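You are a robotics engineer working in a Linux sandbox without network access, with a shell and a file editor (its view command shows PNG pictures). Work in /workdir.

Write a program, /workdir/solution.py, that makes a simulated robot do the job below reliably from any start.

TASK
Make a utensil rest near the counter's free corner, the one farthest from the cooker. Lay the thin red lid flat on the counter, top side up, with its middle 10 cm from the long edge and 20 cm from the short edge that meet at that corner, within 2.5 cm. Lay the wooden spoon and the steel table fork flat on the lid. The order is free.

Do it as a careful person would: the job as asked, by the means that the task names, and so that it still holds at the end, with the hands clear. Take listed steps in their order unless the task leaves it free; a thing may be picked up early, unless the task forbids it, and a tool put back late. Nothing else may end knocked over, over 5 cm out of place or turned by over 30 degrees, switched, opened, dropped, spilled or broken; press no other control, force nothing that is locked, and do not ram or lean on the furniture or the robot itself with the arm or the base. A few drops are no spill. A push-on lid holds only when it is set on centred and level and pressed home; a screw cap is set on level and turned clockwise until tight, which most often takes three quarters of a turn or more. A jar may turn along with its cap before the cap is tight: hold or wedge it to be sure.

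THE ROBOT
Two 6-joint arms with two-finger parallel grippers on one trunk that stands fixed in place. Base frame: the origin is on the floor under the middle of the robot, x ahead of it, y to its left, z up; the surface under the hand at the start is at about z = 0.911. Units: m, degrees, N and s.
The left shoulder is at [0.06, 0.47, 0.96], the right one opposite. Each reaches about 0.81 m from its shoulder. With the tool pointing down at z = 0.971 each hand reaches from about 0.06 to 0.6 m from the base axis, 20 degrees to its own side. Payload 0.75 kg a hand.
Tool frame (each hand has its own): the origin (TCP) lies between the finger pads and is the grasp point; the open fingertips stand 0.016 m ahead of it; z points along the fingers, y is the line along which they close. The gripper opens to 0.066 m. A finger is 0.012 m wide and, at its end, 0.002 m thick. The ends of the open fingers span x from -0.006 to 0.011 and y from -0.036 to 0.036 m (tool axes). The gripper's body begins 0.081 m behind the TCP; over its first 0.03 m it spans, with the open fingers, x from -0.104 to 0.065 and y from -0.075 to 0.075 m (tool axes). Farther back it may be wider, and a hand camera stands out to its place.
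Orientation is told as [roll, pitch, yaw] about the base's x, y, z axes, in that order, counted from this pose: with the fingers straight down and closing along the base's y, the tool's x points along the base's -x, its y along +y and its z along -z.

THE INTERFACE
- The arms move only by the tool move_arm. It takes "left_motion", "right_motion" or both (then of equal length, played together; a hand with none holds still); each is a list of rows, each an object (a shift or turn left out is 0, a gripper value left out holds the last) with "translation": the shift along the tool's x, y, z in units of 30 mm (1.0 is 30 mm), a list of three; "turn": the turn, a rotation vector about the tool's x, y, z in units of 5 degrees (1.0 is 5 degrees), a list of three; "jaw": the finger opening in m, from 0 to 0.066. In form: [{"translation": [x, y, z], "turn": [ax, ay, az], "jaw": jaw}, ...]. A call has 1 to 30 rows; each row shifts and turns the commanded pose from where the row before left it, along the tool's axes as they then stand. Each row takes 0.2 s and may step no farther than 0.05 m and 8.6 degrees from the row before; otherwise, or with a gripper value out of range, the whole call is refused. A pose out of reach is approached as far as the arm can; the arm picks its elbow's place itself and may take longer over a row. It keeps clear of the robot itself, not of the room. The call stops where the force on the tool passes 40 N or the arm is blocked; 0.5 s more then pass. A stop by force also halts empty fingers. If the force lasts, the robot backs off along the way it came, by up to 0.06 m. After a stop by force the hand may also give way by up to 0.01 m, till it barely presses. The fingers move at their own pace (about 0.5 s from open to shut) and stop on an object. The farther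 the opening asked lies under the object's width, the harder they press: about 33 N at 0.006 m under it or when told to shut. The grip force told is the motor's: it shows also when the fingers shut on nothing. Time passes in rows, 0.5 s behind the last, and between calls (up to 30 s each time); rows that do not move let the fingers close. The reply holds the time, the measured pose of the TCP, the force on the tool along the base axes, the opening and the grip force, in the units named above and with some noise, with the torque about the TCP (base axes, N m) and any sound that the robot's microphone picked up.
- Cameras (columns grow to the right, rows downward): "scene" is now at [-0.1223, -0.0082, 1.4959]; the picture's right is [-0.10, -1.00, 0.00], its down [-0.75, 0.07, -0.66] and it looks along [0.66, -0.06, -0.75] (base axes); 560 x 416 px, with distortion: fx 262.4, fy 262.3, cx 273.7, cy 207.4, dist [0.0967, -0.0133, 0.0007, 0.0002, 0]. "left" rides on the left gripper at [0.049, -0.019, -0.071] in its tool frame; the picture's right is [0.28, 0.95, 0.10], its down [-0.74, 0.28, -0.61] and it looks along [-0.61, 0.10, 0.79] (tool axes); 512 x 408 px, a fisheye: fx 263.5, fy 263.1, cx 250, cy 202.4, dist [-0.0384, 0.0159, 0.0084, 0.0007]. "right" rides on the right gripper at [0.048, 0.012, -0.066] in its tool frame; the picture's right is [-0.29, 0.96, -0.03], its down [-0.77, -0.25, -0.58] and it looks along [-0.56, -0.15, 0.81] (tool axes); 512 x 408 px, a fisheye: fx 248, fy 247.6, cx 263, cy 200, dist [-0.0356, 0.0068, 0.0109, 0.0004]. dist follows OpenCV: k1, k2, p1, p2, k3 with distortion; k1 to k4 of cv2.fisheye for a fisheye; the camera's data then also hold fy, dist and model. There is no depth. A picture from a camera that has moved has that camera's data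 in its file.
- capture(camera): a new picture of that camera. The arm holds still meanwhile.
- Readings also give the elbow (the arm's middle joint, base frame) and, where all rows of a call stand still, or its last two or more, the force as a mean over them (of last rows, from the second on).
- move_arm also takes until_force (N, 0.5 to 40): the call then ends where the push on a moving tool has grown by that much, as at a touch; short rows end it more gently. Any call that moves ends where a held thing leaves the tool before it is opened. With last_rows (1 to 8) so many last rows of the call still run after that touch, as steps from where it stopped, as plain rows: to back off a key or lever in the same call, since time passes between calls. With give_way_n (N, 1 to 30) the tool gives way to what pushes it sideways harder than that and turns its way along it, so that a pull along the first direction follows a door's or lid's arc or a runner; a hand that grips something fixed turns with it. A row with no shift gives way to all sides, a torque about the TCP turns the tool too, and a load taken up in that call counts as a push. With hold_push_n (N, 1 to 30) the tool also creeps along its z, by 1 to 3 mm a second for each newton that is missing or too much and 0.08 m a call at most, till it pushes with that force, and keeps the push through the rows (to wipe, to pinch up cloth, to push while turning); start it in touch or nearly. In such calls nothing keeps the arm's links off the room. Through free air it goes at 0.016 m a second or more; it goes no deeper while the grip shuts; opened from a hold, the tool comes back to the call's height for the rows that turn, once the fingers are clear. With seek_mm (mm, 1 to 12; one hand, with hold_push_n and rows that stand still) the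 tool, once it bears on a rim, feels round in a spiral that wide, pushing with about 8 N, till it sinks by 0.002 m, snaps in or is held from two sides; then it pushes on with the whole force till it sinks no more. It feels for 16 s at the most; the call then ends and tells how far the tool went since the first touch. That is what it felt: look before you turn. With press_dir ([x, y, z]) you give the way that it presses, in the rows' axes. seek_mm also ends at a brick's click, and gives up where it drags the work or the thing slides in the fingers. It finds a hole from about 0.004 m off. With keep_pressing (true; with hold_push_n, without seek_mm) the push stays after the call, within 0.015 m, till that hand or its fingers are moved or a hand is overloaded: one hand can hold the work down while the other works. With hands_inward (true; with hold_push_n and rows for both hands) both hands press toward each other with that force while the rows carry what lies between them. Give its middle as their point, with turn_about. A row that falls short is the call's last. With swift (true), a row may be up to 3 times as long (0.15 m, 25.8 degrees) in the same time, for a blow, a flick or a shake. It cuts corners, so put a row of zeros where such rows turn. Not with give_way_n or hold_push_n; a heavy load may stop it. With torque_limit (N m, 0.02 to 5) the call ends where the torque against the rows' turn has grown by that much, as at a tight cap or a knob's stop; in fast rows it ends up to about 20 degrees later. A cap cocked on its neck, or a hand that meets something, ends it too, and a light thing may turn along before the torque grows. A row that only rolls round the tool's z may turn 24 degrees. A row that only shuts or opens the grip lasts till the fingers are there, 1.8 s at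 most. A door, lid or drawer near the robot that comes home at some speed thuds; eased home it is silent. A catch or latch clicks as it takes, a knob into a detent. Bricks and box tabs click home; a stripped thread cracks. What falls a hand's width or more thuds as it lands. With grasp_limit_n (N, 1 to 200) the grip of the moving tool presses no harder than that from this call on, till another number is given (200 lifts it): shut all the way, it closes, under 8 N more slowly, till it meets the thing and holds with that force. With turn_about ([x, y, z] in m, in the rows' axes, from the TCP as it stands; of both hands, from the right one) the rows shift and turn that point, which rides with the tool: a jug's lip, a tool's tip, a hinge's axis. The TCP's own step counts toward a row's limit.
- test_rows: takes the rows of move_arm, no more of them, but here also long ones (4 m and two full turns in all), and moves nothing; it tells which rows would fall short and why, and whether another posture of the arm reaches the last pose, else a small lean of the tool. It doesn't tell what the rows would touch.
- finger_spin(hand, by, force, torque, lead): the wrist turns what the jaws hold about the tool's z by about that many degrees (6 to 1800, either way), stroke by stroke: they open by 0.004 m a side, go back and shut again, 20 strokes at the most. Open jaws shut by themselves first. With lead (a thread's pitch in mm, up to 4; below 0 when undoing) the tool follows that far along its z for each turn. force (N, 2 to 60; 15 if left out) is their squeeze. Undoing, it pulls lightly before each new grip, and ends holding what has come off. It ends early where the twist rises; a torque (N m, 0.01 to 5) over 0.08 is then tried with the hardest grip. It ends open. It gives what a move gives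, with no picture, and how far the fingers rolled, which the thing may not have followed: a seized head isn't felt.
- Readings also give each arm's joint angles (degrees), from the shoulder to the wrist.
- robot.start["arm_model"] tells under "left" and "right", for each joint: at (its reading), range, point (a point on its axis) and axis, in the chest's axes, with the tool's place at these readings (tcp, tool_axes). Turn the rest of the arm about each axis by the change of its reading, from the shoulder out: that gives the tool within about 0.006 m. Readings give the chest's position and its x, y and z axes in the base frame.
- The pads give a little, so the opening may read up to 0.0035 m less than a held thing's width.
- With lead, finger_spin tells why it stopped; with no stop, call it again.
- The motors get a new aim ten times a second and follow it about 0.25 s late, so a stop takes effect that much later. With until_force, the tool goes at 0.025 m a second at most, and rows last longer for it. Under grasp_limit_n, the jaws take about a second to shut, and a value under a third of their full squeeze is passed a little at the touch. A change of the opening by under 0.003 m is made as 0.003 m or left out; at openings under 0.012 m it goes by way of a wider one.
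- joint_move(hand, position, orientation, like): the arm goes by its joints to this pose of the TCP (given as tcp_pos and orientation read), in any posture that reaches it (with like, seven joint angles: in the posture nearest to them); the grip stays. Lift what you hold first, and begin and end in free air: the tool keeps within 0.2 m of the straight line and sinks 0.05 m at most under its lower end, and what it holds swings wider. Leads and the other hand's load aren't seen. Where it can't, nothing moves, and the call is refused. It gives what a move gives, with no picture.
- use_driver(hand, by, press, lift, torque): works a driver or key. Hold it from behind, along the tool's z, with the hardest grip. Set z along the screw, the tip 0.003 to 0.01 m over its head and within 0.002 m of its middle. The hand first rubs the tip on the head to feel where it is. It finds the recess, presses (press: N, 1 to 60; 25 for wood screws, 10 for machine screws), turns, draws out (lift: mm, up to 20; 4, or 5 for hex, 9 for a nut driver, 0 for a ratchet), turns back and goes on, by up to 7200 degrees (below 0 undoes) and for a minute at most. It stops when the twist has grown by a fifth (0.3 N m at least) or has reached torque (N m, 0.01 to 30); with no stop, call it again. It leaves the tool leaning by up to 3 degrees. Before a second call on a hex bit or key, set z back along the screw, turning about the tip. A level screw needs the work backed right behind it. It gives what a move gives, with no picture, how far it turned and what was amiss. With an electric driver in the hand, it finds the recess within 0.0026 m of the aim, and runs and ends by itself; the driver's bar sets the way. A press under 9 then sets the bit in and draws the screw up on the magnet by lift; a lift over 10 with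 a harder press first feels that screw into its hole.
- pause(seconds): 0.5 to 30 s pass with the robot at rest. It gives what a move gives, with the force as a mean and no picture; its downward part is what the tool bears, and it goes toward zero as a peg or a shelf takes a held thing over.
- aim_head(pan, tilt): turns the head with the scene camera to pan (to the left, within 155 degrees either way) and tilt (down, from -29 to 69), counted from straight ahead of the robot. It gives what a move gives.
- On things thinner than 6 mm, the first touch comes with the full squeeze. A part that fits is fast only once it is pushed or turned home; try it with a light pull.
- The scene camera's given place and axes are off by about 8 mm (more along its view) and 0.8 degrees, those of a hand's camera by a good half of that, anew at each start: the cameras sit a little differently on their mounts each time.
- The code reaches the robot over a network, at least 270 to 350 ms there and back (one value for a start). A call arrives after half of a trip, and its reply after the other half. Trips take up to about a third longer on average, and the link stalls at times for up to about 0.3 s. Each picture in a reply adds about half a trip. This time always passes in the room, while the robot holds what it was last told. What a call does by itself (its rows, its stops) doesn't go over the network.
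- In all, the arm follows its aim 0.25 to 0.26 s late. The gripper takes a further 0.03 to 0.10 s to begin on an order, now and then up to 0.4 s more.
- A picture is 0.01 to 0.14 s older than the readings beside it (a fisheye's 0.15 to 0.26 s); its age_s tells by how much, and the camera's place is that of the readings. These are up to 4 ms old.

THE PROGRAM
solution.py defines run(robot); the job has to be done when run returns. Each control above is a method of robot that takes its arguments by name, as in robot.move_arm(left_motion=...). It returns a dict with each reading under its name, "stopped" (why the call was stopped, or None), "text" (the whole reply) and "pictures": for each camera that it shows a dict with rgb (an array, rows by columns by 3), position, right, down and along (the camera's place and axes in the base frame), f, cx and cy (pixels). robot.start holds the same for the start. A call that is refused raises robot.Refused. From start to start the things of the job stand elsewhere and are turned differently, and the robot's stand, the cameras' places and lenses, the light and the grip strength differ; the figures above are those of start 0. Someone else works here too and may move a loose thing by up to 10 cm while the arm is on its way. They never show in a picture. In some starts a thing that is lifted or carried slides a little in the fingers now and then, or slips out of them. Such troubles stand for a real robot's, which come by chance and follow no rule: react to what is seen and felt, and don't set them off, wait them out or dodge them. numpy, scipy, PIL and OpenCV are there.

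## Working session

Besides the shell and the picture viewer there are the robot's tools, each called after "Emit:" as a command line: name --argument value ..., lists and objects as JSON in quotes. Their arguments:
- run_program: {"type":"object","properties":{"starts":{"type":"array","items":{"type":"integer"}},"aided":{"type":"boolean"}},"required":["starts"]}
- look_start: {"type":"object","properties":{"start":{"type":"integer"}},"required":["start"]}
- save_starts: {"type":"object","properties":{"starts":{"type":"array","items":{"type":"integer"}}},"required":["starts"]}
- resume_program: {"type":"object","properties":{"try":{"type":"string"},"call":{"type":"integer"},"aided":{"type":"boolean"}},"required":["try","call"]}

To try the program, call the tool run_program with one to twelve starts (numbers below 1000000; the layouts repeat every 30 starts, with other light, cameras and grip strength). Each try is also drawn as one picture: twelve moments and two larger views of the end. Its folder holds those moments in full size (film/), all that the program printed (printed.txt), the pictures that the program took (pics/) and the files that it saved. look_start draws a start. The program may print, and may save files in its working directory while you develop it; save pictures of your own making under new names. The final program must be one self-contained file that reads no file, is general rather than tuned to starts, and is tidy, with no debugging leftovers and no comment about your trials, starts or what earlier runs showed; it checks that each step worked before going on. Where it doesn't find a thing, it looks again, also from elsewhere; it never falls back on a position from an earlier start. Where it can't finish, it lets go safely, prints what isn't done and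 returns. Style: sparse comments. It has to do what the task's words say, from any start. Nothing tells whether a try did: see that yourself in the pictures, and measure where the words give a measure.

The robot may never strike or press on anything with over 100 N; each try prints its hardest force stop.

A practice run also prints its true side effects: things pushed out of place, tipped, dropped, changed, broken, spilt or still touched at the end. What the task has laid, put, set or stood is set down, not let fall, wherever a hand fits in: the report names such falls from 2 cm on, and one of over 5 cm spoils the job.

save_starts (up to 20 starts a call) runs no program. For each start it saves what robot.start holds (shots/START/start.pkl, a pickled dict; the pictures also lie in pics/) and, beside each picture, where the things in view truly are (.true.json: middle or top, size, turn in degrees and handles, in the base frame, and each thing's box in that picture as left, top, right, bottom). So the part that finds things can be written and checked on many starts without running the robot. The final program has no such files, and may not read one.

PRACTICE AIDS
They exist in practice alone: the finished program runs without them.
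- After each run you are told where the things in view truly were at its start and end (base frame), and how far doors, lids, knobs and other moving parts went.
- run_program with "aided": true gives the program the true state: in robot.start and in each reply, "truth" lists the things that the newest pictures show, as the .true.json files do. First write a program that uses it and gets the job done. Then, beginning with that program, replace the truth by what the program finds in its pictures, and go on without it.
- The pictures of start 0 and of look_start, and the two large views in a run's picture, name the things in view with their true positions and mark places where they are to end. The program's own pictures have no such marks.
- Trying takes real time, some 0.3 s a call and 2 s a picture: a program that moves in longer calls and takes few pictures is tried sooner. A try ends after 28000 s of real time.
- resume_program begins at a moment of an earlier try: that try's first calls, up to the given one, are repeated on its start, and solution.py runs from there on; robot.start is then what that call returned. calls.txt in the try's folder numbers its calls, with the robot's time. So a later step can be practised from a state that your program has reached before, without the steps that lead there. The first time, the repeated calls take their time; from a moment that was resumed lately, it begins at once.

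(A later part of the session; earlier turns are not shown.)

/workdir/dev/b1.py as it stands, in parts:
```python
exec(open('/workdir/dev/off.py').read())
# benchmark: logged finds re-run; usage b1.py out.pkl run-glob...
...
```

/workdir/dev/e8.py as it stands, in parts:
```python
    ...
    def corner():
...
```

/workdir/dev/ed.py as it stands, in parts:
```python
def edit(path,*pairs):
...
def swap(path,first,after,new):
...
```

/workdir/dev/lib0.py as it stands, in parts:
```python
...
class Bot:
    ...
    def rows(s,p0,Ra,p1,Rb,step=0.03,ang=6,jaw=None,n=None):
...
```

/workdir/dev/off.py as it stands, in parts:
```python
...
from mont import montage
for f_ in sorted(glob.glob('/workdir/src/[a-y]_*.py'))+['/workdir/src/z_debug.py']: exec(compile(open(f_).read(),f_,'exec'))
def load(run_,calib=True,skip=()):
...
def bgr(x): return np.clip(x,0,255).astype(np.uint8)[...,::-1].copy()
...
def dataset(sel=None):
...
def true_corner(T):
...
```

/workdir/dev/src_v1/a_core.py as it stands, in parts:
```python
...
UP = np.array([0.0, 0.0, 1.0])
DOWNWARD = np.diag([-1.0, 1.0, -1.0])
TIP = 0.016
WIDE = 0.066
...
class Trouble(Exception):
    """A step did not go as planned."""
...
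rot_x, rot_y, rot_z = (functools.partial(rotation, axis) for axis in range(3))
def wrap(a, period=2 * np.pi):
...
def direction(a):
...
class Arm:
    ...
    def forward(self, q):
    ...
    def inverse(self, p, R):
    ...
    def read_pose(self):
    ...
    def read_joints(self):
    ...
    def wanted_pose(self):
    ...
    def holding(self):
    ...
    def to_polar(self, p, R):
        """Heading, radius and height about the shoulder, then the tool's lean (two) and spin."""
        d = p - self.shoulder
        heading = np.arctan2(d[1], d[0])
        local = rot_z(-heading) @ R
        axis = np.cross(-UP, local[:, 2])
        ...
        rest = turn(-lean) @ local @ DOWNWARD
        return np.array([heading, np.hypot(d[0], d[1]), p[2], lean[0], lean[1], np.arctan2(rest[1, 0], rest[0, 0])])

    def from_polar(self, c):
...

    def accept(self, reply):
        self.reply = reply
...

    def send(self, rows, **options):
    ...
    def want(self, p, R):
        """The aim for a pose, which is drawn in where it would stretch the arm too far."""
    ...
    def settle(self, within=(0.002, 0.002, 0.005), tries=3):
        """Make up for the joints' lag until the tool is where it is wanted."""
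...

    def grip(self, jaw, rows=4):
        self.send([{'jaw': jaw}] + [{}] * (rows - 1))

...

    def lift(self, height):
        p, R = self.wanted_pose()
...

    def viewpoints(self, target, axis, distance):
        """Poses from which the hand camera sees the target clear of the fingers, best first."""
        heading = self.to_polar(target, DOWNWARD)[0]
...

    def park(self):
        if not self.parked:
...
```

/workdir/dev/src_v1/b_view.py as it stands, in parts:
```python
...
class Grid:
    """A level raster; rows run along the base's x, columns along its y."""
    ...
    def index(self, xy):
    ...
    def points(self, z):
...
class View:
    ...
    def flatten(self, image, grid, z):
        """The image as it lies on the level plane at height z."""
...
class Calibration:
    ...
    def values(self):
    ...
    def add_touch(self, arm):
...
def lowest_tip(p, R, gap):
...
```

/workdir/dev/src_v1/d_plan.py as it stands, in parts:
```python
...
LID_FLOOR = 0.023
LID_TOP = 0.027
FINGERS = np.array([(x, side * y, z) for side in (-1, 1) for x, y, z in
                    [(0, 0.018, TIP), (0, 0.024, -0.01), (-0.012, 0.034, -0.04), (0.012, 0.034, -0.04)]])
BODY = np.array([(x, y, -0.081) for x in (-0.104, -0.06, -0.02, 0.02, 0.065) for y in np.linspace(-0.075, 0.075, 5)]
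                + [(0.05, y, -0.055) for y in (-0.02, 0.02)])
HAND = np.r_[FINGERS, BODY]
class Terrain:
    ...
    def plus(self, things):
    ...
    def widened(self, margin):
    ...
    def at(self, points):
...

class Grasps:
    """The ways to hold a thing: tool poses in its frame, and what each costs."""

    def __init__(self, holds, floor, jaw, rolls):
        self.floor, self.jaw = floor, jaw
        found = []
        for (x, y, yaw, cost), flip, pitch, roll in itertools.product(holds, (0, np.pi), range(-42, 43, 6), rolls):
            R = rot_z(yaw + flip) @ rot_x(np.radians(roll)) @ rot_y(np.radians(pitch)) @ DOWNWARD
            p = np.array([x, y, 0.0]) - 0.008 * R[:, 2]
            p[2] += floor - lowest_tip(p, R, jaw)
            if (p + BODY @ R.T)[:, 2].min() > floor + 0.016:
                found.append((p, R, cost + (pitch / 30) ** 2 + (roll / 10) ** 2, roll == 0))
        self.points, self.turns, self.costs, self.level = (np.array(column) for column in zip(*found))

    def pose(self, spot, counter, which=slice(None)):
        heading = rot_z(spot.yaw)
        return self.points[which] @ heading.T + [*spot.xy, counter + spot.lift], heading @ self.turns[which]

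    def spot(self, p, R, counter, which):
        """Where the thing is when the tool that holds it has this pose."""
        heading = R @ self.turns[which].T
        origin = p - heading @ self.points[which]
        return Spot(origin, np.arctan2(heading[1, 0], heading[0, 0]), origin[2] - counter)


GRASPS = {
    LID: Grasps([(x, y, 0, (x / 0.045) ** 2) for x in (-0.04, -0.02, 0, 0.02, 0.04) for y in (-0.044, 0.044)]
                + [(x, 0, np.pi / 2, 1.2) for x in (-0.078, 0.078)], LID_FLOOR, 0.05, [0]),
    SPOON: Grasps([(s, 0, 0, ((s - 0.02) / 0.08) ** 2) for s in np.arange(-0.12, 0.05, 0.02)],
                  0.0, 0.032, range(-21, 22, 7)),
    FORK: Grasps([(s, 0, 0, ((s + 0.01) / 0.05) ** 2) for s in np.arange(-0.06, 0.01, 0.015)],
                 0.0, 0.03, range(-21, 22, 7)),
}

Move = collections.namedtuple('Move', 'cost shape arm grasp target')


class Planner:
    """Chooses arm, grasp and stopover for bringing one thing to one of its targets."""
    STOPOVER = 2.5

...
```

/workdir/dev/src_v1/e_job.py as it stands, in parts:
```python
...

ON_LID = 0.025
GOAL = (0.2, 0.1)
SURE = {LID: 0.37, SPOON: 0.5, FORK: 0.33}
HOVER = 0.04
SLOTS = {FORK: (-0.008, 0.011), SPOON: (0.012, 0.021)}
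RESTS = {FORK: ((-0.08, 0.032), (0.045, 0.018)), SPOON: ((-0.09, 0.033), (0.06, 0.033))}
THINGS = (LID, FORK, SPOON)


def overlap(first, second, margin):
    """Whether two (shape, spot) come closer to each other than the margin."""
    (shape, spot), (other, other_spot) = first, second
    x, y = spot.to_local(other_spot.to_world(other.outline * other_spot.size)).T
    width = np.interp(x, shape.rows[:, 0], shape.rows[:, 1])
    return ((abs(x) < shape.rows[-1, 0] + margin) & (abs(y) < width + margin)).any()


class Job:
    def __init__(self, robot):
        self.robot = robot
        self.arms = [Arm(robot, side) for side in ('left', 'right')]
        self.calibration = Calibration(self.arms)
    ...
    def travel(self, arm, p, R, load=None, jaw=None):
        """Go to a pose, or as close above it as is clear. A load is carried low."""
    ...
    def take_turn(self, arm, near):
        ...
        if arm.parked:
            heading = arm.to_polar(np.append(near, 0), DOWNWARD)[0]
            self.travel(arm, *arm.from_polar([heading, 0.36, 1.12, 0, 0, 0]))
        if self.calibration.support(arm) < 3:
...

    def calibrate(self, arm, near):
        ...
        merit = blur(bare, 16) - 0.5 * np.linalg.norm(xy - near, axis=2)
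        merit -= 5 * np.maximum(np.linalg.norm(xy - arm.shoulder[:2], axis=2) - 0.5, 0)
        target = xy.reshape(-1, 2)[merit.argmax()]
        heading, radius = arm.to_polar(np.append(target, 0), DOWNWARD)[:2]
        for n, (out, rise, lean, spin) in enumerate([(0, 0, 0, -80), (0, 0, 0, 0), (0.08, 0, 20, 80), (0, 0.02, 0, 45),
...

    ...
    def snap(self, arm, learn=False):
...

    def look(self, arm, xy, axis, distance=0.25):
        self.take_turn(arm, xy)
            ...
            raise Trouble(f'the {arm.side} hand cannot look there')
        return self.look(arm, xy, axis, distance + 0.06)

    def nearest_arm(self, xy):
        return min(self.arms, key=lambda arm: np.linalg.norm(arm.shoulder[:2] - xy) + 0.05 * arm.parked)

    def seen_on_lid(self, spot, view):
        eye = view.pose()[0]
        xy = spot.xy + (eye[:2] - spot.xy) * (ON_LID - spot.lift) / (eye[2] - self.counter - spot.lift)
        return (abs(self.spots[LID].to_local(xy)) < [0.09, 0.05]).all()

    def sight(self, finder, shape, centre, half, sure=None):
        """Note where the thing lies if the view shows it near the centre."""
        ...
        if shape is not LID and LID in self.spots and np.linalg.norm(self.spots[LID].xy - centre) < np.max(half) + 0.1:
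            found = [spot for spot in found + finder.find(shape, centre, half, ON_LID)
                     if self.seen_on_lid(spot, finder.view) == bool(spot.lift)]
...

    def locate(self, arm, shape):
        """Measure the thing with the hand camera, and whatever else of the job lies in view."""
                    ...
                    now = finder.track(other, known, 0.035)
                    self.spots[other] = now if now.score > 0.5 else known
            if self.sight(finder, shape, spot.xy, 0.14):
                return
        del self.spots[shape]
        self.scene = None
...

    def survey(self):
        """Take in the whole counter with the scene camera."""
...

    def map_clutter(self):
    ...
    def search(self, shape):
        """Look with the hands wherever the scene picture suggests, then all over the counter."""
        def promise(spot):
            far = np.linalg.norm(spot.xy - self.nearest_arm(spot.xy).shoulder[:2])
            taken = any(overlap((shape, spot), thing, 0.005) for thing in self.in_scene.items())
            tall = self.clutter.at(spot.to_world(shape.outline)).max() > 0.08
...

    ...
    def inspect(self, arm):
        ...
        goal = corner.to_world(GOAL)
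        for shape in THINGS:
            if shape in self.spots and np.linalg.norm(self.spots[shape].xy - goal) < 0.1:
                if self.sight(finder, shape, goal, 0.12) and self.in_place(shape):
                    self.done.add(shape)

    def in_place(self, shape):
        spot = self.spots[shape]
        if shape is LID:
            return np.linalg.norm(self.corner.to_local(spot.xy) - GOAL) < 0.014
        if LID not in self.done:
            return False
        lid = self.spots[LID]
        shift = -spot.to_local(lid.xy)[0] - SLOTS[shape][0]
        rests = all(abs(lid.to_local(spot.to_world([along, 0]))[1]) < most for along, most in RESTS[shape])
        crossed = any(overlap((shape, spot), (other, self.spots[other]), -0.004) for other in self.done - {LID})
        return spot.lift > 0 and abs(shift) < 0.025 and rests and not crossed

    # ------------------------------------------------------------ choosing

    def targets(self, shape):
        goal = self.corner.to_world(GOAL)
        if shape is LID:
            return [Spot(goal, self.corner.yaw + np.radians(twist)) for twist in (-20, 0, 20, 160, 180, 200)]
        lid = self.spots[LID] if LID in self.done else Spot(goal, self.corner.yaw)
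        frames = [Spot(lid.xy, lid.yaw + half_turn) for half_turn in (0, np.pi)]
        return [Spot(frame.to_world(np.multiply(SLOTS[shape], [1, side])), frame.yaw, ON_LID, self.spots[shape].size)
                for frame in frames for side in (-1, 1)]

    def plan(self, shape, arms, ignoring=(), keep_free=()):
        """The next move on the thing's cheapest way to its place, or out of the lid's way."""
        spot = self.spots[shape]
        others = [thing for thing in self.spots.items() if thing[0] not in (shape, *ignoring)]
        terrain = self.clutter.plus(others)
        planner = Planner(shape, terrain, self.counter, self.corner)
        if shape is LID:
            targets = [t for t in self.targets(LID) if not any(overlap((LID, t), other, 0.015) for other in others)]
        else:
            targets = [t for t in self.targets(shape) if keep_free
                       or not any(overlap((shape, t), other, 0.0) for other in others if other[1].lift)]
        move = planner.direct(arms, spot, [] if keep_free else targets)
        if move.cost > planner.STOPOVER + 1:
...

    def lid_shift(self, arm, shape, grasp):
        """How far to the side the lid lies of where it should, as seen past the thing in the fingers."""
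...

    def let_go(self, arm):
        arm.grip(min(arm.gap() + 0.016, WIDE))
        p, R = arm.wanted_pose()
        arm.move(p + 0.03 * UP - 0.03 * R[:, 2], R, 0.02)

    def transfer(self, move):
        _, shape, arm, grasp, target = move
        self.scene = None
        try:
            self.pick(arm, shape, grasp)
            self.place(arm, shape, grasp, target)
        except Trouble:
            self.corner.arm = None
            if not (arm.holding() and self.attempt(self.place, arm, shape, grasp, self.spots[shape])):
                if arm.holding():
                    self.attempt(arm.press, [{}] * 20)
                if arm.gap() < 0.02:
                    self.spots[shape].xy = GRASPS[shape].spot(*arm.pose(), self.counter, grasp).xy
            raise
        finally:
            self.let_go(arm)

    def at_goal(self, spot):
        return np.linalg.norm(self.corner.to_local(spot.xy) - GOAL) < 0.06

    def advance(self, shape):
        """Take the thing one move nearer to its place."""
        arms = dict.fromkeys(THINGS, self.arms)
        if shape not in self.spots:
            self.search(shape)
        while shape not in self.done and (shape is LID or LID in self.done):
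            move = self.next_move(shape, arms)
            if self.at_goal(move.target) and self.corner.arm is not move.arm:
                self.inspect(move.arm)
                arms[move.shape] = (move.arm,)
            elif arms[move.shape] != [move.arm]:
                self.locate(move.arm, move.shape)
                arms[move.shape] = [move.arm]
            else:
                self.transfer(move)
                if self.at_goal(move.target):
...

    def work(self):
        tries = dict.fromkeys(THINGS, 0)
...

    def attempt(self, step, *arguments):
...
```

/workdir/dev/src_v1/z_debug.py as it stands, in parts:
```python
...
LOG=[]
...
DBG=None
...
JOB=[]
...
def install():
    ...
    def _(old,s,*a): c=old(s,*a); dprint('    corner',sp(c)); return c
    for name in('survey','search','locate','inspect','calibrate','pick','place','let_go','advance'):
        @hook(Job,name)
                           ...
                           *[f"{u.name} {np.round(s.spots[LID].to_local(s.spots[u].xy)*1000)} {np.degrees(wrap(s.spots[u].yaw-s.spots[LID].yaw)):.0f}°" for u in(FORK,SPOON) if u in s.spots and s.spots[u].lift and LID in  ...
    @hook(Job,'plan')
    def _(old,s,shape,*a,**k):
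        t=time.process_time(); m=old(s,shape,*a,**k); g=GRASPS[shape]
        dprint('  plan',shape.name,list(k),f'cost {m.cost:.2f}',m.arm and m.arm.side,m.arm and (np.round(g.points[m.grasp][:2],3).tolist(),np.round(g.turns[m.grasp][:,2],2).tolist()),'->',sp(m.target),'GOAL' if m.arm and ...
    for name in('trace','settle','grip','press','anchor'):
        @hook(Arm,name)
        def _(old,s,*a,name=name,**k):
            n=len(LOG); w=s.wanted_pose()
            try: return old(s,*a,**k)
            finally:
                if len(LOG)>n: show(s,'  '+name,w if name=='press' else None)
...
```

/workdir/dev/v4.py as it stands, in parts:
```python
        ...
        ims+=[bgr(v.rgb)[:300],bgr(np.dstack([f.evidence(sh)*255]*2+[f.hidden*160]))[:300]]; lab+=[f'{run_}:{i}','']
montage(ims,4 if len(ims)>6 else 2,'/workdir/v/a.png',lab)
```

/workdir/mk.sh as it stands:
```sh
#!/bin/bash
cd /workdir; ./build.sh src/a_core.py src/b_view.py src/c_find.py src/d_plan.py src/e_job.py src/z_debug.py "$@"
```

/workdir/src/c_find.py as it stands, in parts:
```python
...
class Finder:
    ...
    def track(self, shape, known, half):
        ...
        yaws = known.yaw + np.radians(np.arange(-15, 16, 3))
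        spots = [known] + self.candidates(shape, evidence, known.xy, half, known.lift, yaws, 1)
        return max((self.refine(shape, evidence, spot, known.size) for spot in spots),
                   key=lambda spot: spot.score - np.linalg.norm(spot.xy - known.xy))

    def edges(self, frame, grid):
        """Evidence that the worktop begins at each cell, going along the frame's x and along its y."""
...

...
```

```bash
cd /workdir && python3 - <<'E'
exec(open('/workdir/dev/ed.py').read())
swap('a_core.py','    def grip(self','    def lift(self','''    def grip(self, *openings):
        self.send([row for jaw in openings for row in ({'jaw': min(jaw, WIDE)}, {}, {}, {})])

    def press(self, rows, force=4, shift=(0.0, 0.0), **grip):
        """Bear lightly on what is under the tool for some rows, and shift or grip meanwhile."""
        p, R = self.forward(self.aim)
        row = dict(grip, translation=(R[:2].T @ shift / rows / 0.03).tolist())
        self.send([row] * rows, hold_push_n=force, press_dir=(R.T @ -UP).tolist())
        p = np.append(p[:2] + shift, self.read_pose()[0][2] - 0.008)
        self.aim, self.wanted, self.anchored = self.inverse(p, R), self.read_joints(), False

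''')
swap('a_core.py','    def viewpoints','    def park','''    def viewpoints(self, target, axis, distance, slant):
        """Poses from which the hand camera sees the target past the fingers, at a slant across the axis, best first."""
        options = []
        for lean, spin in itertools.product(range(0, 61, 10), range(-160, 161, 20)):
            R = self.leaning(target, lean, spin)
            ray = R @ rot_y(-max(slant, 0.25)) @ UP
            p = target - distance * ray - R @ self.mount[0]
            if ray[2] < -0.45 and self.slack(p, R) > 6:
                along, across = np.arctan(ray @ rot_z(axis)[:, :2] / -ray[2])
                askew = wrap(np.arctan2(R[1, 1], R[0, 1]) - axis, np.pi)
                options.append((5 * along ** 2 + 5 * (abs(across) - slant) ** 2 + 2 * askew ** 2 + (spin / 150) ** 2,
                                p, R))
        return [option[1:] for option in sorted(options, key=lambda option: option[0])]

''')
edit('a_core.py','''    def accept(self, reply):''','''    def heading(self, point):
        return np.arctan2(point[1] - self.shoulder[1], point[0] - self.shoulder[0])

    def radius(self, point):
        return np.linalg.norm(point[..., :2] - self.shoulder[:2], axis=-1)

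    def leaning(self, point, lean, spin=0):
        """The tool's axes at a point when it points outward by so many degrees."""
        return self.from_polar([self.heading(point), 0, 0, 0, -np.radians(lean), np.radians(spin)])[1]

    def accept(self, reply):''','''        d = p - self.shoulder
        heading = np.arctan2(d[1], d[0])
        local =''','''        heading = self.heading(p)
        local =''','np.array([heading, np.hypot(d[0], d[1]), p[2],','np.array([heading, self.radius(p), p[2],')

swap('d_plan.py','class Grasps:',None,'''class Grasps:
    """The ways to hold a thing: tool poses in its frame, and what each costs."""

    def __init__(self, holds, floor, jaw):
        self.floor, self.jaw = floor, jaw
        found = []
        for (x, y, yaw, cost), flip, pitch in itertools.product(holds, (0, np.pi), range(-42, 43, 6)):
            R = rot_z(yaw + flip) @ rot_y(np.radians(pitch)) @ DOWNWARD
            p = np.array([x, y, 0.0]) - 0.008 * R[:, 2]
            p[2] += floor - lowest_tip(p, R, jaw)
            if (p + BODY @ R.T)[:, 2].min() > floor + 0.016:
                found.append((p, R, cost + (pitch / 30) ** 2))
        self.points, self.turns, self.costs = (np.array(column) for column in zip(*found))

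    def pose(self, spot, counter, which=slice(None)):
        axes = rot_z(spot.yaw) @ rot_x(spot.roll)
        return self.points[which] @ axes.T + [*spot.xy, counter + spot.lift], axes @ self.turns[which]

    def spot(self, p, R, counter, which):
        """Where the thing is when the tool that holds it has this pose."""
        axes = R @ self.turns[which].T
        origin = p - axes @ self.points[which]
        return Spot(origin, np.arctan2(axes[1, 0], axes[0, 0]), origin[2] - counter)


GRASPS = {
    LID: Grasps([(x, y, 0, (x / 0.045) ** 2) for x in (-0.04, -0.02, 0, 0.02, 0.04) for y in (-0.044, 0.044)]
                + [(x, 0, np.pi / 2, 1.2) for x in (-0.078, 0.078)], LID_FLOOR, 0.05),
    SPOON: Grasps([(s, 0, 0, ((s - 0.02) / 0.06) ** 2) for s in np.arange(-0.06, 0.05, 0.02)], 0.0, 0.032),
    FORK: Grasps([(s, 0, 0, ((s + 0.02) / 0.04) ** 2) for s in np.arange(-0.05, 0.001, 0.01)], 0.0, 0.03),
}

# Where shut fingertips can bear on a thing to draw it nearer: place along it and height.
PRESS_POINTS = {LID: [(0.0, LID_FLOOR)], SPOON: [(0.107, 0.006), (-0.12, 0.011)],
                FORK: [(0.047, 0.003), (-0.082, 0.003)]}


def press_pose(arm, spot, counter, point):
    xy = spot.to_world([point[0] * spot.size, 0])
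    tips = np.append(xy + 0.003 * direction(arm.heading(xy)), counter + point[1])
    for lean in range(24, 49, 6):
        R = arm.leaning(xy, lean)
        p = tips - R @ [0.006, 0, TIP]
        if arm.slack(p, R) > 14:
            break
    return p, R


Move = collections.namedtuple('Move', 'cost kind shape arm hold target')
NO_MOVE = Move(np.inf, None, None, None, None, None)


def cheapest(moves):
    return min(moves, key=lambda move: move.cost, default=NO_MOVE)


class Planner:
    """Chooses the next move on one thing's way to any of its targets.

    The kinds of move: 'lay' it there, 'shift' it to a stopover on the counter, 'drag' it within reach.
    """
    DETOUR = 2.5

    def __init__(self, shape, spot, targets, arms, terrain, counter, corner):
        """Targets and arms come with a cost each."""
        self.shape, self.spot, self.arms, self.grasps = shape, spot, arms, GRASPS[shape]
        self.terrain, self.counter, self.corner = terrain, counter, corner
        self.ends = {target: self.options(target, dict.fromkeys(arms, cost)) for target, cost in targets.items()}
        self.start = self.options(spot, arms)

    def pose_costs(self, arm, p, R):
        """For tool poses: how near each comes to the joints' limits and to other things."""
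        slack = np.minimum(arm.slack(p, R), arm.slack(p + 0.012 * UP, R))
        fit = slack > 2
        costs = np.where(fit, 1.5 * ramp(slack, 16, 2) ** 2, np.inf)
        hand = p[fit, None] + HAND @ R[fit].transpose(0, 2, 1)
        room = hand[..., 2] - self.counter - self.terrain.at(hand) - np.where(HAND[:, 2] > -0.05, -0.006, 0.02)
        costs[fit] += 5 * ramp(-room.min(1), 0, 0.015)
        return costs

    def options(self, spot, arms):
        """For each arm: the cost and the wrist's roll of each grasp of the thing at the spot."""
        p, R = self.grasps.pose(spot, self.counter)
        return {arm: (self.pose_costs(arm, p, R) + cost, arm.inverse(p, R) @ [1, 0, 0, 0, 0, -1])
                for arm, cost in arms.items()}

    def link(self, kind, first, second, target):
        moves = []
        for arm in self.arms:
            (here, spin), (there, end_spin) = first[arm], second[arm]
            costs = self.grasps.costs + here + there + 0.08 * (end_spin - spin) ** 2
            moves.append(Move(costs.min(), kind, self.shape, arm, costs.argmin(), target))
        return cheapest(moves)

    def lay(self, start):
        return cheapest(self.link('lay', start, end, target) for target, end in self.ends.items())

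    def covered(self, spot):
        outline = self.shape.outline * self.spot.size
        return spot.to_world(np.r_[outline, outline[::4] / 2])

    def stopovers(self, taken):
        yaws = np.radians(np.arange(0, 360, 30))
        for along, inward, yaw in itertools.product(np.arange(0.1, 0.9, 0.04), np.arange(0.07, 0.34, 0.035), yaws):
            stop = Spot(self.corner.to_world([along, inward]), self.corner.yaw + yaw, 0.0, self.spot.size)
            covered = self.covered(stop)
            if on_counter(self.corner, covered, 0.02).all() and not taken.at(covered).any():
                yield stop

    def shift(self, taken):
        able = [[arm for arm in self.arms if any(np.isfinite(options[arm][0]).any() for options in group)]
                for group in ([self.start], self.ends.values())]
        best = NO_MOVE
        if not all(able):
            return best

        def stretch(stop):
            return max(min(abs(arm.radius(stop.xy) - 0.42) for arm in some) for some in able)

        for stop in sorted(self.stopovers(taken.widened(0.02)), key=stretch)[:200]:
            middle = self.options(stop, dict.fromkeys(self.arms, 0))
            first = self.link('shift', self.start, middle, stop)
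            cost = first.cost + self.DETOUR + np.linalg.norm(stop.xy - self.spot.xy)
            if cost < best.cost:
                best = cheapest([best, first._replace(cost=cost + self.lay(middle).cost)])
        return best

    def drags(self):
        spot = self.spot
        crowded = self.terrain.widened(0.01)
        touching = np.count_nonzero(crowded.at(self.covered(spot)))
        for (arm, cost), point in itertools.product(self.arms.items(), PRESS_POINTS[self.shape]):
            p, R = press_pose(arm, spot, self.counter, point)
            for swerve in np.radians((-50, -25, 0, 25, 50)):
                pulls = -np.outer(np.arange(0, 0.19, 0.015), rot_z(arm.heading(p) + swerve)[:, 0])
                costs = cost + np.maximum.accumulate(self.pose_costs(arm, p + pulls, np.array([R] * len(pulls))))
                for n, pull in enumerate(pulls[np.isfinite(costs)]):
                    stop = Spot(spot.xy + pull[:2], spot.yaw, 0.0, spot.size)
                    covered = self.covered(stop)
                    if np.count_nonzero(crowded.at(covered)) > touching or not on_counter(self.corner, covered).all():
                        break
                    if n and n % 2 == 0:
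                        then = self.options(stop, dict.fromkeys(self.arms, 0))
                        easiest = min((self.grasps.costs + here).min() for here, _ in then.values())
                        onward = min(self.lay(then).cost, easiest + self.DETOUR + 2)
                        yield Move(costs[n] + self.DETOUR + 0.08 * n + swerve ** 2 + onward,
                                   'drag', self.shape, arm, point, stop)
''')
edit('d_plan.py','LID_TOP = 0.027\n','')

swap('e_job.py','ON_LID = 0.025','class Job:','''GOAL = (0.2, 0.1)
SURE = {LID: 0.37, SPOON: 0.5, FORK: 0.33}
HOVER = 0.04
THINGS = (LID, FORK, SPOON)

# Places on the lid. The fork lies level within the rim; the spoon does when its bowl bears on the rim.
# Rests are the points that bear (along the utensil) and how far each may be from the lid's middle line.
Slot = collections.namedtuple('Slot', 'along across lift roll rests')
SLOTS = {FORK: Slot(-0.022, 0.019, 0.025, 0.0, ((-0.08, 0.036), (0.045, 0.026))),
         SPOON: Slot(-0.035, 0.017, 0.0275, np.radians(-2), ((-0.05, 0.033), (0.107, 0.03)))}


def clearance(first, second):
    """The gap between two (shape, spot), below zero where they overlap."""
    (shape, spot), (other, other_spot) = first, second
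    x, y = spot.to_local(other_spot.to_world(other.outline * other_spot.size)).T
    return np.maximum(abs(x) - shape.rows[-1, 0], abs(y) - np.interp(x, shape.rows[:, 0], shape.rows[:, 1])).min()


''')
edit('e_job.py','''            heading = arm.to_polar(np.append(near, 0), DOWNWARD)[0]
            self.travel(arm, *arm.from_polar([heading, 0.36,''','''            self.travel(arm, *arm.from_polar([arm.heading(near), 0.36,''',
'np.linalg.norm(xy - arm.shoulder[:2], axis=2) - 0.5','arm.radius(xy) - 0.5',
'arm.to_polar(np.append(target, 0), DOWNWARD)[:2]','arm.heading(target), arm.radius(target)',
'axis, distance=0.25):','axis, distance=0.25, slant=0.0):','axis, distance):\n            hand','axis, distance, slant):\n            hand',
'distance + 0.06)','distance + 0.06, slant)',
'np.linalg.norm(arm.shoulder[:2] - xy) + 0.05','arm.radius(xy) + 0.05',
'(ON_LID - spot.lift)','(LID_FLOOR - spot.lift)','half, ON_LID)','half, SLOTS[shape].lift)',
'np.linalg.norm(spot.xy - self.nearest_arm(spot.xy).shoulder[:2])','self.nearest_arm(spot.xy).radius(spot.xy)',
'overlap((shape, spot), thing, 0.005)','clearance((shape, spot), thing) < 0.005',
'''                    self.spots[other] = now if now.score > 0.5 else known
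            if self.sight(finder, shape, spot.xy, 0.14):
                return
''','''                    self.spots[other], now.arm = now if now.score > 0.5 else known, None
            if self.sight(finder, shape, spot.xy, 0.14):
                return self.gauge_roll(arm, shape)
''','''    def survey(self):''','''    def gauge_roll(self, arm, shape):
        """The spoon can come to rest askew on the lid; from the side its bowl then looks wider or narrower."""
        spot = self.spots[shape]
        if shape is SPOON and spot.lift:
            spot.roll = self.look(arm, spot.to_world([0.09, 0]), spot.yaw, 0.22, 0.7).roll(shape, spot)

    def survey(self):''')
swap('e_job.py','''        for shape in THINGS:
            if shape in self.spots and np.linalg.norm''','    def lid_shift','''        for shape in THINGS:
            near = shape in self.spots and np.linalg.norm(self.spots[shape].xy - goal) < 0.1
            if near and self.sight(finder, shape, goal, 0.12):
                self.gauge_roll(arm, shape)
                if self.in_place(shape):
                    self.done.add(shape)

    def in_place(self, shape):
        spot = self.spots[shape]
        if shape is LID:
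            laden = any(other.lift for other in self.spots.values())
            return np.linalg.norm(self.corner.to_local(spot.xy) - GOAL) < (0.02 if laden else 0.012)
        if LID not in self.done or not spot.lift or abs(spot.roll) > np.radians(7):
            return False
        lid, slot = self.spots[LID], SLOTS[shape]
        rests = all(abs(lid.to_local(spot.to_world([along, 0]))[1]) < most for along, most in slot.rests)
        apart = all(clearance((shape, spot), (other, self.spots[other])) > -0.004 for other in self.done - {LID})
        return abs(spot.to_local(lid.xy)[0] + slot.along) < 0.016 and rests and apart

    # ------------------------------------------------------------ choosing

    def targets(self, shape, others=()):
        """Where the thing may end without touching the others, with a cost for each place."""
        goal, size = self.corner.to_world(GOAL), self.spots[shape].size
        if shape is LID:
            found = {Spot(goal, self.corner.yaw + twist, 0.0, size): abs(wrap(twist, np.pi))
                     for twist in np.radians((-20, 0, 20, 160, 180, 200))}
        else:
            lid, slot, found = self.spots[LID] if LID in self.done else Spot(goal, self.corner.yaw), SLOTS[shape], {}
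            for yaw, side, out in itertools.product((lid.yaw, lid.yaw + np.pi), (-1, 1), (0, 0.004)):
                xy = Spot(lid.xy, yaw).to_world([slot.along, side * (slot.across + out)])
                found[Spot(xy, yaw, slot.lift, size, slot.roll)] = 50 * out
        gaps = [min([1.0] + [clearance((shape, spot), other) for other in others]) for spot in found]
        return {spot: cost + 1.5 * ramp(gap, 0.009, 0.001) for (spot, cost), gap in zip(found.items(), gaps)
                if gap > (0.015 if shape is LID else 0)}

    def plan(self, shape, arms, ignoring=(), keep_free=()):
        """The next move on the thing's cheapest way to its place, or off the places that the lid needs."""
        spot = self.spots[shape]
        others = [thing for thing in self.spots.items() if thing[0] not in (shape, *ignoring)]
        terrain = self.clutter.plus(others)
        targets = self.targets(shape, [thing for thing in others if shape is LID or thing[1].lift and not keep_free])
        planner = Planner(shape, spot, targets, arms, terrain, self.counter, self.corner)
        move = NO_MOVE if keep_free else planner.lay(planner.start)
        if move.cost > planner.DETOUR + 1:
            taken = terrain.plus((LID, place) for place in [*self.targets(LID), *keep_free])
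            move = cheapest([move, planner.shift(taken)])
        if move.cost > planner.DETOUR + 1 and targets and not spot.lift:
            move = cheapest([move, *planner.drags()])
        return move

    def next_move(self, shape, arms):
        """Like plan, but first clears away a utensil that lies on the lid or is in the way."""
        move = self.plan(shape, arms)
        loose = [other for other in (SPOON, FORK) if other in self.spots.keys() - self.done - {shape}]
        unhindered = self.plan(shape, arms, loose) if move.cost > 9 else move
        hindered = unhindered.cost < move.cost - 4
        if shape is LID:
            needed = [self.spots[LID]] + ([unhindered.target, *self.targets(LID)] if hindered else [])
            for other in loose:
                gap = min(clearance((LID, place), (other, self.spots[other])) for place in needed)
                if self.spots[other].lift and gap < 0 or hindered and gap < 0.03:
                    move = self.plan(other, arms, keep_free=needed)
                    break
        elif hindered:
            move = cheapest([move, self.plan(loose[0], arms)])
        if move.cost == np.inf:
            raise Trouble(f'no way was found to move the {shape.name}')
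        return move

    # ------------------------------------------------------------ handling

    def drag(self, arm, shape, point, target):
        spot = self.spots[shape]
        p, R = press_pose(arm, spot, self.counter, point)
        self.travel(arm, p + HOVER * UP, R, jaw=0.0)
        arm.move(p + 0.015 * UP, R, 0.015)
        arm.settle()
        arm.move(p + 0.004 * UP, R, 0.015)
        pull = target.xy - spot.xy
        try:
            arm.press(8, 3)
            spot.xy = spot.xy + 0.7 * pull
            arm.press(round(np.linalg.norm(pull) / 0.01), 3, pull)
        finally:
            arm.lift(0.03)

    def pick(self, arm, shape, grasp):
        grasps = GRASPS[shape]
        spot = self.spots[shape]
        p, R = grasps.pose(spot, self.counter, grasp)
        self.travel(arm, p + HOVER * UP, R, jaw=WIDE)
        spot = self.snap(arm).track(shape, spot, 0.02)
        if spot.score < 0.3:
            raise Trouble(f'the {shape.name} has moved')
        self.spots[shape] = spot
        p, R = grasps.pose(spot, self.counter, grasp)
        arm.move(p + 0.02 * UP, R, 0.015, jaw=0.024 if spot.lift else grasps.jaw)
        arm.settle()
        if spot.lift:
            # Pressing beside its middle would tip the lid.
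            arm.move(p + 0.001 * UP, R, 0.008)
            arm.settle(0.002, 1)
        else:
            arm.move(p + 0.003 * UP, R, 0.015)
            arm.press(10)
            if abs(arm.pose()[0][2] - p[2]) < 0.004 and not grasps.floor:
                self.calibration.add_touch(arm)
        if shape is LID:
            arm.press(4, 3, jaw=0.0)
        else:
            arm.grip(0.0)
        if not arm.holding():
            raise Trouble(f'the fingers missed the {shape.name}')
        arm.lift(0.018)

    def place(self, arm, shape, grasp, target):
        p, R = GRASPS[shape].pose(target, self.counter, grasp)
        self.travel(arm, p + 0.016 * UP, R, load=(shape, grasp))
        if target.lift:
            p = p + self.lid_shift(arm, shape, grasp)
        arm.move(p + 0.012 * UP, R, 0.01)
        arm.settle()
        arm.move(p, R, 0.005)
        arm.settle(0.003, 1)
        self.spots[shape] = target

''')
swap('e_job.py','    def let_go','    def work','''    def let_go(self, arm):
        """Open by stages, so that the thing settles between the fingers before they leave."""
        arm.grip(*(arm.gap() + more for more in (0.001, 0.0042, 0.016)))
        p, R = arm.wanted_pose()
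        arm.move(p + 0.03 * UP - 0.03 * R[:, 2], R, 0.02)

    def carry(self, arm, shape, grasp, target):
        try:
            self.pick(arm, shape, grasp)
            self.place(arm, shape, grasp, target)
        except Trouble:
            self.corner.arm = None
            if not (arm.holding() and self.attempt(self.place, arm, shape, grasp, self.spots[shape])):
                if arm.holding():
                    self.attempt(arm.press, 20)
                if arm.gap() < 0.02:
                    self.spots[shape].xy = GRASPS[shape].spot(*arm.pose(), self.counter, grasp).xy
            raise
        finally:
            self.let_go(arm)

    def perform(self, move):
        self.scene = None
        try:
            (self.drag if move.kind == 'drag' else self.carry)(move.arm, move.shape, move.hold, move.target)
        finally:
            for spot in self.spots.values():
                spot.arm = None
        if move.kind == 'lay':
            self.inspect(move.arm)

    def advance(self, shape):
        """Make the thing's next move, once the arm that is to make it has had its own look."""
        if shape not in self.spots:
            self.search(shape)
        for looks in range(1, 7):
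            if shape in self.done or shape is not LID and LID not in self.done:
                return
            move = self.next_move(shape, {arm: 0.6 * looks * arm.parked for arm in self.arms})
            if move.kind == 'lay' and self.corner.arm is not move.arm:
                self.inspect(move.arm)
            elif self.spots[move.shape].arm is not move.arm:
                self.locate(move.arm, move.shape)
            else:
                return self.perform(move)

''')
edit('c_find.py','''        spots = [known] + self.candidates(shape, evidence, known.xy, half, known.lift, yaws, 1)
''','''        spots = [known] + self.candidates(shape, evidence, known.xy, half, known.lift, yaws, 1)
        spots[1].roll = known.roll
''','''    def edges(self''','''    def roll(self, shape, known):
        """The roll about its long axis with which the thing's outline fits best."""
        evidence, rolls = self.evidence(shape), np.radians(np.arange(-28, 29, 4))
        spots = [Spot(known.xy, known.yaw, known.lift, known.size, roll) for roll in rolls]
        scores = np.array([self.refine(shape, evidence, spot, known.size).score for spot in spots])
        return np.average(rolls, weights=np.exp((scores - scores.max()) / 0.01))

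    def edges(self''')
edit('z_debug.py',"'let_go','advance'):","'let_go','advance','drag'):")
swap('z_debug.py',"    @hook(Job,'plan')","    for name in('trace'","""    @hook(Job,'plan')
    def _(old,s,shape,*a,**k):
        t=time.process_time(); m=old(s,shape,*a,**k)
        dprint('  plan',shape.name,list(k),len(a),mv(m),'->',sp(m.target),f'{time.process_time()-t:.1f}s'); return m
    @hook(Finder,'roll')
    def _(old,s,shape,known):
        r=old(s,shape,known); i=max(n for n,l in enumerate(LOG) if l[0]=='capture')
        LOG[i][1]['roll']=(known.xy,known.yaw,known.lift,known.size,JOB[0].calibration.values())
        dprint(f'    [{i}] ROLL {np.degrees(r):.1f}',terr(shape,known)); return r
""")
edit('z_debug.py','JOB=[]\n','''JOB=[]
def mv(m):
    if m.cost==np.inf: return 'none'
    g=GRASPS[m.shape]
    return f"{m.kind} {m.shape.name}:{m.arm.side[0]} {m.cost:.1f} "+(f'[{m.hold[0]*1000:.0f}]' if m.kind=='drag' else f"[{g.points[m.hold][0]*1000:.0f} {np.degrees(np.arccos(-g.turns[m.hold][2,2])):.0f}°]")
''')
E
cat > dev/t9.py <<'E'
exec(open('/workdir/dev/off.py').read())
# offline: plan the whole job from the truth and the scene picture
import sys as _s; DBG=_s.stdout; ims=[]; lab=[]
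for n,arms,cal,V,T in dataset([int(a) for a in sys.argv[1:]]):
    class R_: start=arms[0].robot.start
    job=Job(R_); job.arms=arms; job.calibration=cal
    v=[v for v in V if v.cam=='scene'][1]; job.scene=Finder(v,cal.counter)
    job.rough_corner=job.scene.find_corner(Spot([0.33,0.2],-np.pi/2),(0.95,0.15),14)
    k,y,z=true_corner(T); job.corner=Spot(k,y)
    for s in THINGS: t=T[NAMES[s.name]]; job.spots[s]=Spot(t['centre'],np.radians(t['yaw']))
    job.map_clutter(); out=[]; t0=time.time()
    G=Grid(k+[-0.1,-1.0],k+[0.6,0.08],0.0025); im=bgr(v.flatten(v.rgb,G,cal.counter)); H=job.clutter.at(G.points(0))
    col=cv2.applyColorMap(np.clip(H*2000,0,255).astype(np.uint8),cv2.COLORMAP_JET); im[H>0]=(0.6*im+0.4*col)[H>0]
    def line(P,c): cv2.polylines(im,[np.round(G.index(P)[:,::-1]).astype(np.int32)],False,c)
    for shape in THINGS:
        for _ in range(5):
            try: m=job.next_move(shape,dict.fromkeys(arms,0))
            except Trouble as e: out.append('!!'+str(e)); break
            o=mv(m); a=m.arm; sp0=job.spots[m.shape]
            line(sp0.to_world(m.shape.outline),(0,0,0)); line(m.target.to_world(m.shape.outline),(0,160,0))
            if m.kind=='drag': o+=f' {np.linalg.norm(m.target.xy-sp0.xy)*100:.0f}cm'; line(np.array([sp0.xy,m.target.xy]),(255,0,255))
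            else:
                g=GRASPS[m.shape]; p,R=g.pose(sp0,cal.counter,m.hold); a.want(p+0.018*UP,R); a.anchored=True; P=[]
                a.trace=lambda poses,*x,**k: P.extend(poses)
                p,R=g.pose(m.target,cal.counter,m.hold); job.travel(a,p+0.016*UP,R,load=(m.shape,m.hold))
                S=[g.spot(*q,cal.counter,m.hold) for q in P]; line(np.array([s.xy for s in S]),(0,0,255))
                hi=[s.lift for s in S]; o+=f' h{max(hi)*100:.0f}'+(f'!{sum(h>0.05 for h in hi)}/{len(hi)}' if max(hi)>0.05 else '')
            out.append(o); job.spots[m.shape]=m.target
            if m.kind=='lay': job.done.add(m.shape)
            if shape in job.done: break
    print(n,n%30,' | '.join(out),f'{time.time()-t0:.0f}s',flush=True); ims.append(im[::-1,::-1].copy()); lab.append(n)
montage(ims,3,'/workdir/v/a.png',lab)
E
python3 dev/t9.py
```

```text
61 1 shift lid:r 4.8 [0 0°] h2 | lay lid:l 2.2 [-25 36°] h3 | drag fork:l 3.3 [47] 12cm | lay fork:l 0.1 [-19 6°] h4 | lay spoon:l 2.0 [43 24°] h7!10/18 0s
62 2 lay lid:r 0.2 [2 12°] h3 | lay fork:r 0.6 [2 18°] h4 | drag spoon:r 4.3 [107] 12cm | lay spoon:r 1.1 [-2 12°] h5!7/25 0s
63 3 lay lid:r 0.0 [0 0°] h7!14/22 | lay fork:r 3.4 [-35 42°] h4 | lay spoon:r 1.0 [19 6°] h6!18/24 0s
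64 4 lay lid:r 2.2 [25 42°] h2 | drag fork:l 3.5 [47] 12cm | lay fork:l 0.2 [-19 6°] h4 | shift spoon:r 7.9 [45 42°] h3 | lay spoon:l 2.0 [44 30°] h7!13/17 0s
66 6 lay lid:l 3.3 [-78 42°] h2 | lay fork:l 3.5 [-55 42°] h4 | lay spoon:l 2.4 [45 42°] h7!7/12 0s
67 7 lay lid:r 4.2 [45 36°] h3 | drag fork:l 2.8 [-82] 6cm | lay fork:l 0.0 [-20 0°] h4 | lay spoon:l 2.1 [44 30°] h5!2/18 0s
68 8 lay lid:r 0.9 [23 24°] h2 | lay fork:l 2.4 [-45 42°] h5 | drag spoon:r 4.7 [-120] 12cm | lay spoon:r 1.6 [-3 24°] h7!9/21 0s
69 9 shift lid:r 3.2 [1 6°] h2 | lay lid:l 0.4 [-2 18°] h2 | drag fork:l 5.6 [-82] 18cm | lay fork:l 1.2 [-34 30°] h5!2/16 | drag spoon:l 4.5 [-120] 12cm | lay spoon:l 1.2 [-3 24°] h5 0s
70 10 lay lid:r 0.2 [2 12°] h3 | lay fork:r 2.4 [-5 42°] h4 | lay spoon:r 1.6 [42 18°] h7!7/16 0s
71 11 lay lid:r 0.5 [2 18°] h4 | lay fork:l 1.4 [4 30°] h4 | lay spoon:r 1.4 [43 24°] h7!11/20 0s
72 12 lay lid:l 1.2 [-23 24°] h3 | lay fork:l 0.4 [-18 18°] h4 | lay spoon:l 3.4 [-25 42°] h6!8/17 0s
73 13 lay lid:l 0.6 [-22 18°] h2 | lay fork:l 0.1 [-9 6°] h5 | lay spoon:l 0.7 [-2 18°] h7!6/12 0s
74 14 lay lid:l 0.0 [0 0°] h3 | lay fork:l 0.6 [-22 18°] h4 | lay spoon:l 1.1 [41 6°] h7!7/24 0s
75 15 drag lid:r 7.4 [0] 3cm | drag spoon:l 6.1 [-120] 9cm | shift lid:r 4.3 [0 0°] h2 | lay lid:l 1.6 [-25 36°] h4 | lay fork:l 1.3 [-6 30°] h5 | lay spoon:l 4.0 [-25 42°] h8!11/17 2s
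76 16 lay lid:r 2.6 [25 42°] h3 | lay fork:l 0.7 [-42 18°] h4 | lay spoon:r 2.7 [-25 36°] h7!6/17 0s
77 17 lay lid:l 0.2 [-2 12°] h3 | drag fork:l 3.2 [-82] 12cm | lay fork:l 0.1 [-21 6°] h4 | lay spoon:l 1.3 [43 24°] h7!6/19 0s
79 19 lay lid:r 0.1 [0 0°] h3 | lay fork:r 0.4 [-32 12°] h4 | lay spoon:r 0.6 [20 0°] h7!14/19 0s
80 20 lay lid:l 2.1 [-25 36°] h3 | drag fork:l 3.3 [-82] 12cm | lay fork:l 0.2 [-21 6°] h4 | lay spoon:l 2.4 [45 36°] h7!6/17 0s
81 21 lay lid:r 0.2 [2 12°] h2 | lay fork:l 1.3 [-44 30°] h5 | drag spoon:l 12.3 [107] 18cm | lay spoon:l 1.9 [45 36°] h7!6/10 0s
84 24 lay lid:l 0.0 [0 0°] h3 | lay fork:l 1.1 [-43 24°] h8!4/17 | lay spoon:l 0.3 [20 0°] h7!11/16 0s
85 25 lay lid:l 0.0 [0 0°] h2 | lay fork:l 2.4 [-45 42°] h5 | drag spoon:l 3.8 [107] 6cm | lay spoon:l 0.9 [19 6°] h7!16/24 0s
87 27 lay lid:l 0.2 [-2 12°] h3 | drag fork:l 3.3 [47] 12cm | lay fork:l 0.0 [-20 0°] h4 | lay spoon:l 0.8 [-2 12°] h6!8/16 0s
88 28 shift lid:r 7.6 [45 42°] h5 | lay lid:l 0.9 [3 24°] h3 | drag fork:l 5.8 [47] 12cm | lay fork:l 1.4 [-6 30°] h5 | lay spoon:l 4.3 [-45 42°] h7!5/14 1s
```

```bash
cd /workdir && cat > dev/a16.py <<'E'
import pickle,glob,sys,numpy as np
for d in sorted(sum([glob.glob(f'/workdir/runs/{p}') for p in sys.argv[1:]],[])):
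    L=pickle.load(open(d+'/log.pkl','rb')); T={}; out=[]; t0=None; grips=0; held=0; was=False; tl=0
    for i,(n,k,r) in enumerate(L):
        B=dict(T)
        for t in r.get('truth') or []: T[t['name']]=t
        if 'clock' not in r or 'left_finger_gap' not in r: continue
        h=any(0.002<r[s+'_finger_gap']<0.02 and r[s+'_gripper_force']>5 for s in('left','right'))
        if was: held+=r['clock']-tl
        if h and not was: t0=r['clock']; grips+=1
        if 'left the tool' in (r.get('stopped') or ''):
            s='left' if '(left' in r['stopped'] else 'right'
            out.append(f"#{i} g{grips} +{r['clock']-t0:.1f}s z{(r[s+'_tcp_pos'][2]-0.927)*1000:.0f}")
        was=h; tl=r['clock']
    print(d[-11:],'grips',grips,'held %.0f'%held,*out)
E
python3 dev/a16.py '01[4-9]_*' '02*'; ls runs/022_start74
```

```text
/014_start0 grips 3 held 55
014_start14 grips 3 held 61
014_start73 grips 3 held 52
015_start61 grips 1 held 14
015_start64 grips 2 held 16 #28 g1 +2.3s z40
015_start68 grips 3 held 51
015_start69 grips 0 held 0
015_start87 grips 1 held 19
015_start88 grips 0 held 0
016_start64 grips 0 held 0
016_start68 grips 0 held 0
016_start87 grips 0 held 0
017_start61 grips 4 held 46 #32 g1 +6.1s z46
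017_start64 grips 5 held 62
017_start68 grips 4 held 50 #39 g1 +6.4s z40
017_start69 grips 4 held 55
017_start87 grips 4 held 50
017_start88 grips 1 held 6 #37 g1 +5.5s z47
018_start74 grips 11 held 120 #43 g2 +2.2s z41 #109 g8 +4.2s z52
018_start79 grips 5 held 62
018_start84 grips 11 held 135
018_start87 grips 2 held 26
019_start74 grips 54 held 636 #300 g32 +4.2s z53 #397 g44 +4.0s z52 #425 g47 +2.5s z46
019_start79 grips 55 held 602 #75 g4 +5.2s z55 #130 g10 +2.6s z47 #145 g11 +2.7s z47 #249 g24 +3.3s z55 #264 g25 +2.6s z48 #292 g28 +2.5s z50 #427 g44 +2.7s z48
019_start84 grips 54 held 502 #113 g9 +2.3s z48 #210 g21 +3.0s z52 #245 g25 +2.5s z48 #300 g31 +2.4s z50 #373 g38 +2.3s z47 #489 g48 +3.1s z45 #504 g49 +3.7s z33 #520 g50 +5.8s z55 #555 g53 +6.3s z55 #570 g54 +3.5s z38
019_start87 grips 60 held 667
020_start74 grips 51 held 578 #79 g4 +4.0s z46 #150 g12 +4.0s z46 #175 g14 +8.1s z38 #412 g42 +2.7s z51
020_start79 grips 57 held 572 #29 g1 +4.0s z59 #155 g12 +4.4s z49 #274 g25 +2.6s z49 #305 g28 +2.3s z50 #343 g32 +3.9s z48 #367 g34 +8.5s z44 #382 g35 +2.7s z47 #458 g43 +4.8s z48 #509 g48 +2.3s z46 #540 g51 +2.2s z53
020_start84 grips 2 held 10 #30 g1 +4.2s z56 #49 g2 +5.8s z45
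020_start87 grips 52 held 606
021_start68 grips 0 held 0
021_start69 grips 0 held 0
021_start81 grips 0 held 0
021_start88 grips 0 held 0
022_start74 grips 34 held 278 #46 g1 +3.9s z56 #159 g16 +2.2s z43 #179 g18 +4.8s z40 #194 g19 +2.3s z41
022_start79 grips 29 held 225 #47 g2 +4.1s z36 #142 g13 +4.0s z43 #188 g19 +2.2s z46
calls.txt
dbg.txt
film
film.png
log.pkl
pics
printed.txt
solution.py
trials.pkl
```

```bash
cd /workdir && python3 dev/t9.py 75 81 88 63 84 69 >/dev/null
```

```text
(no output)
```

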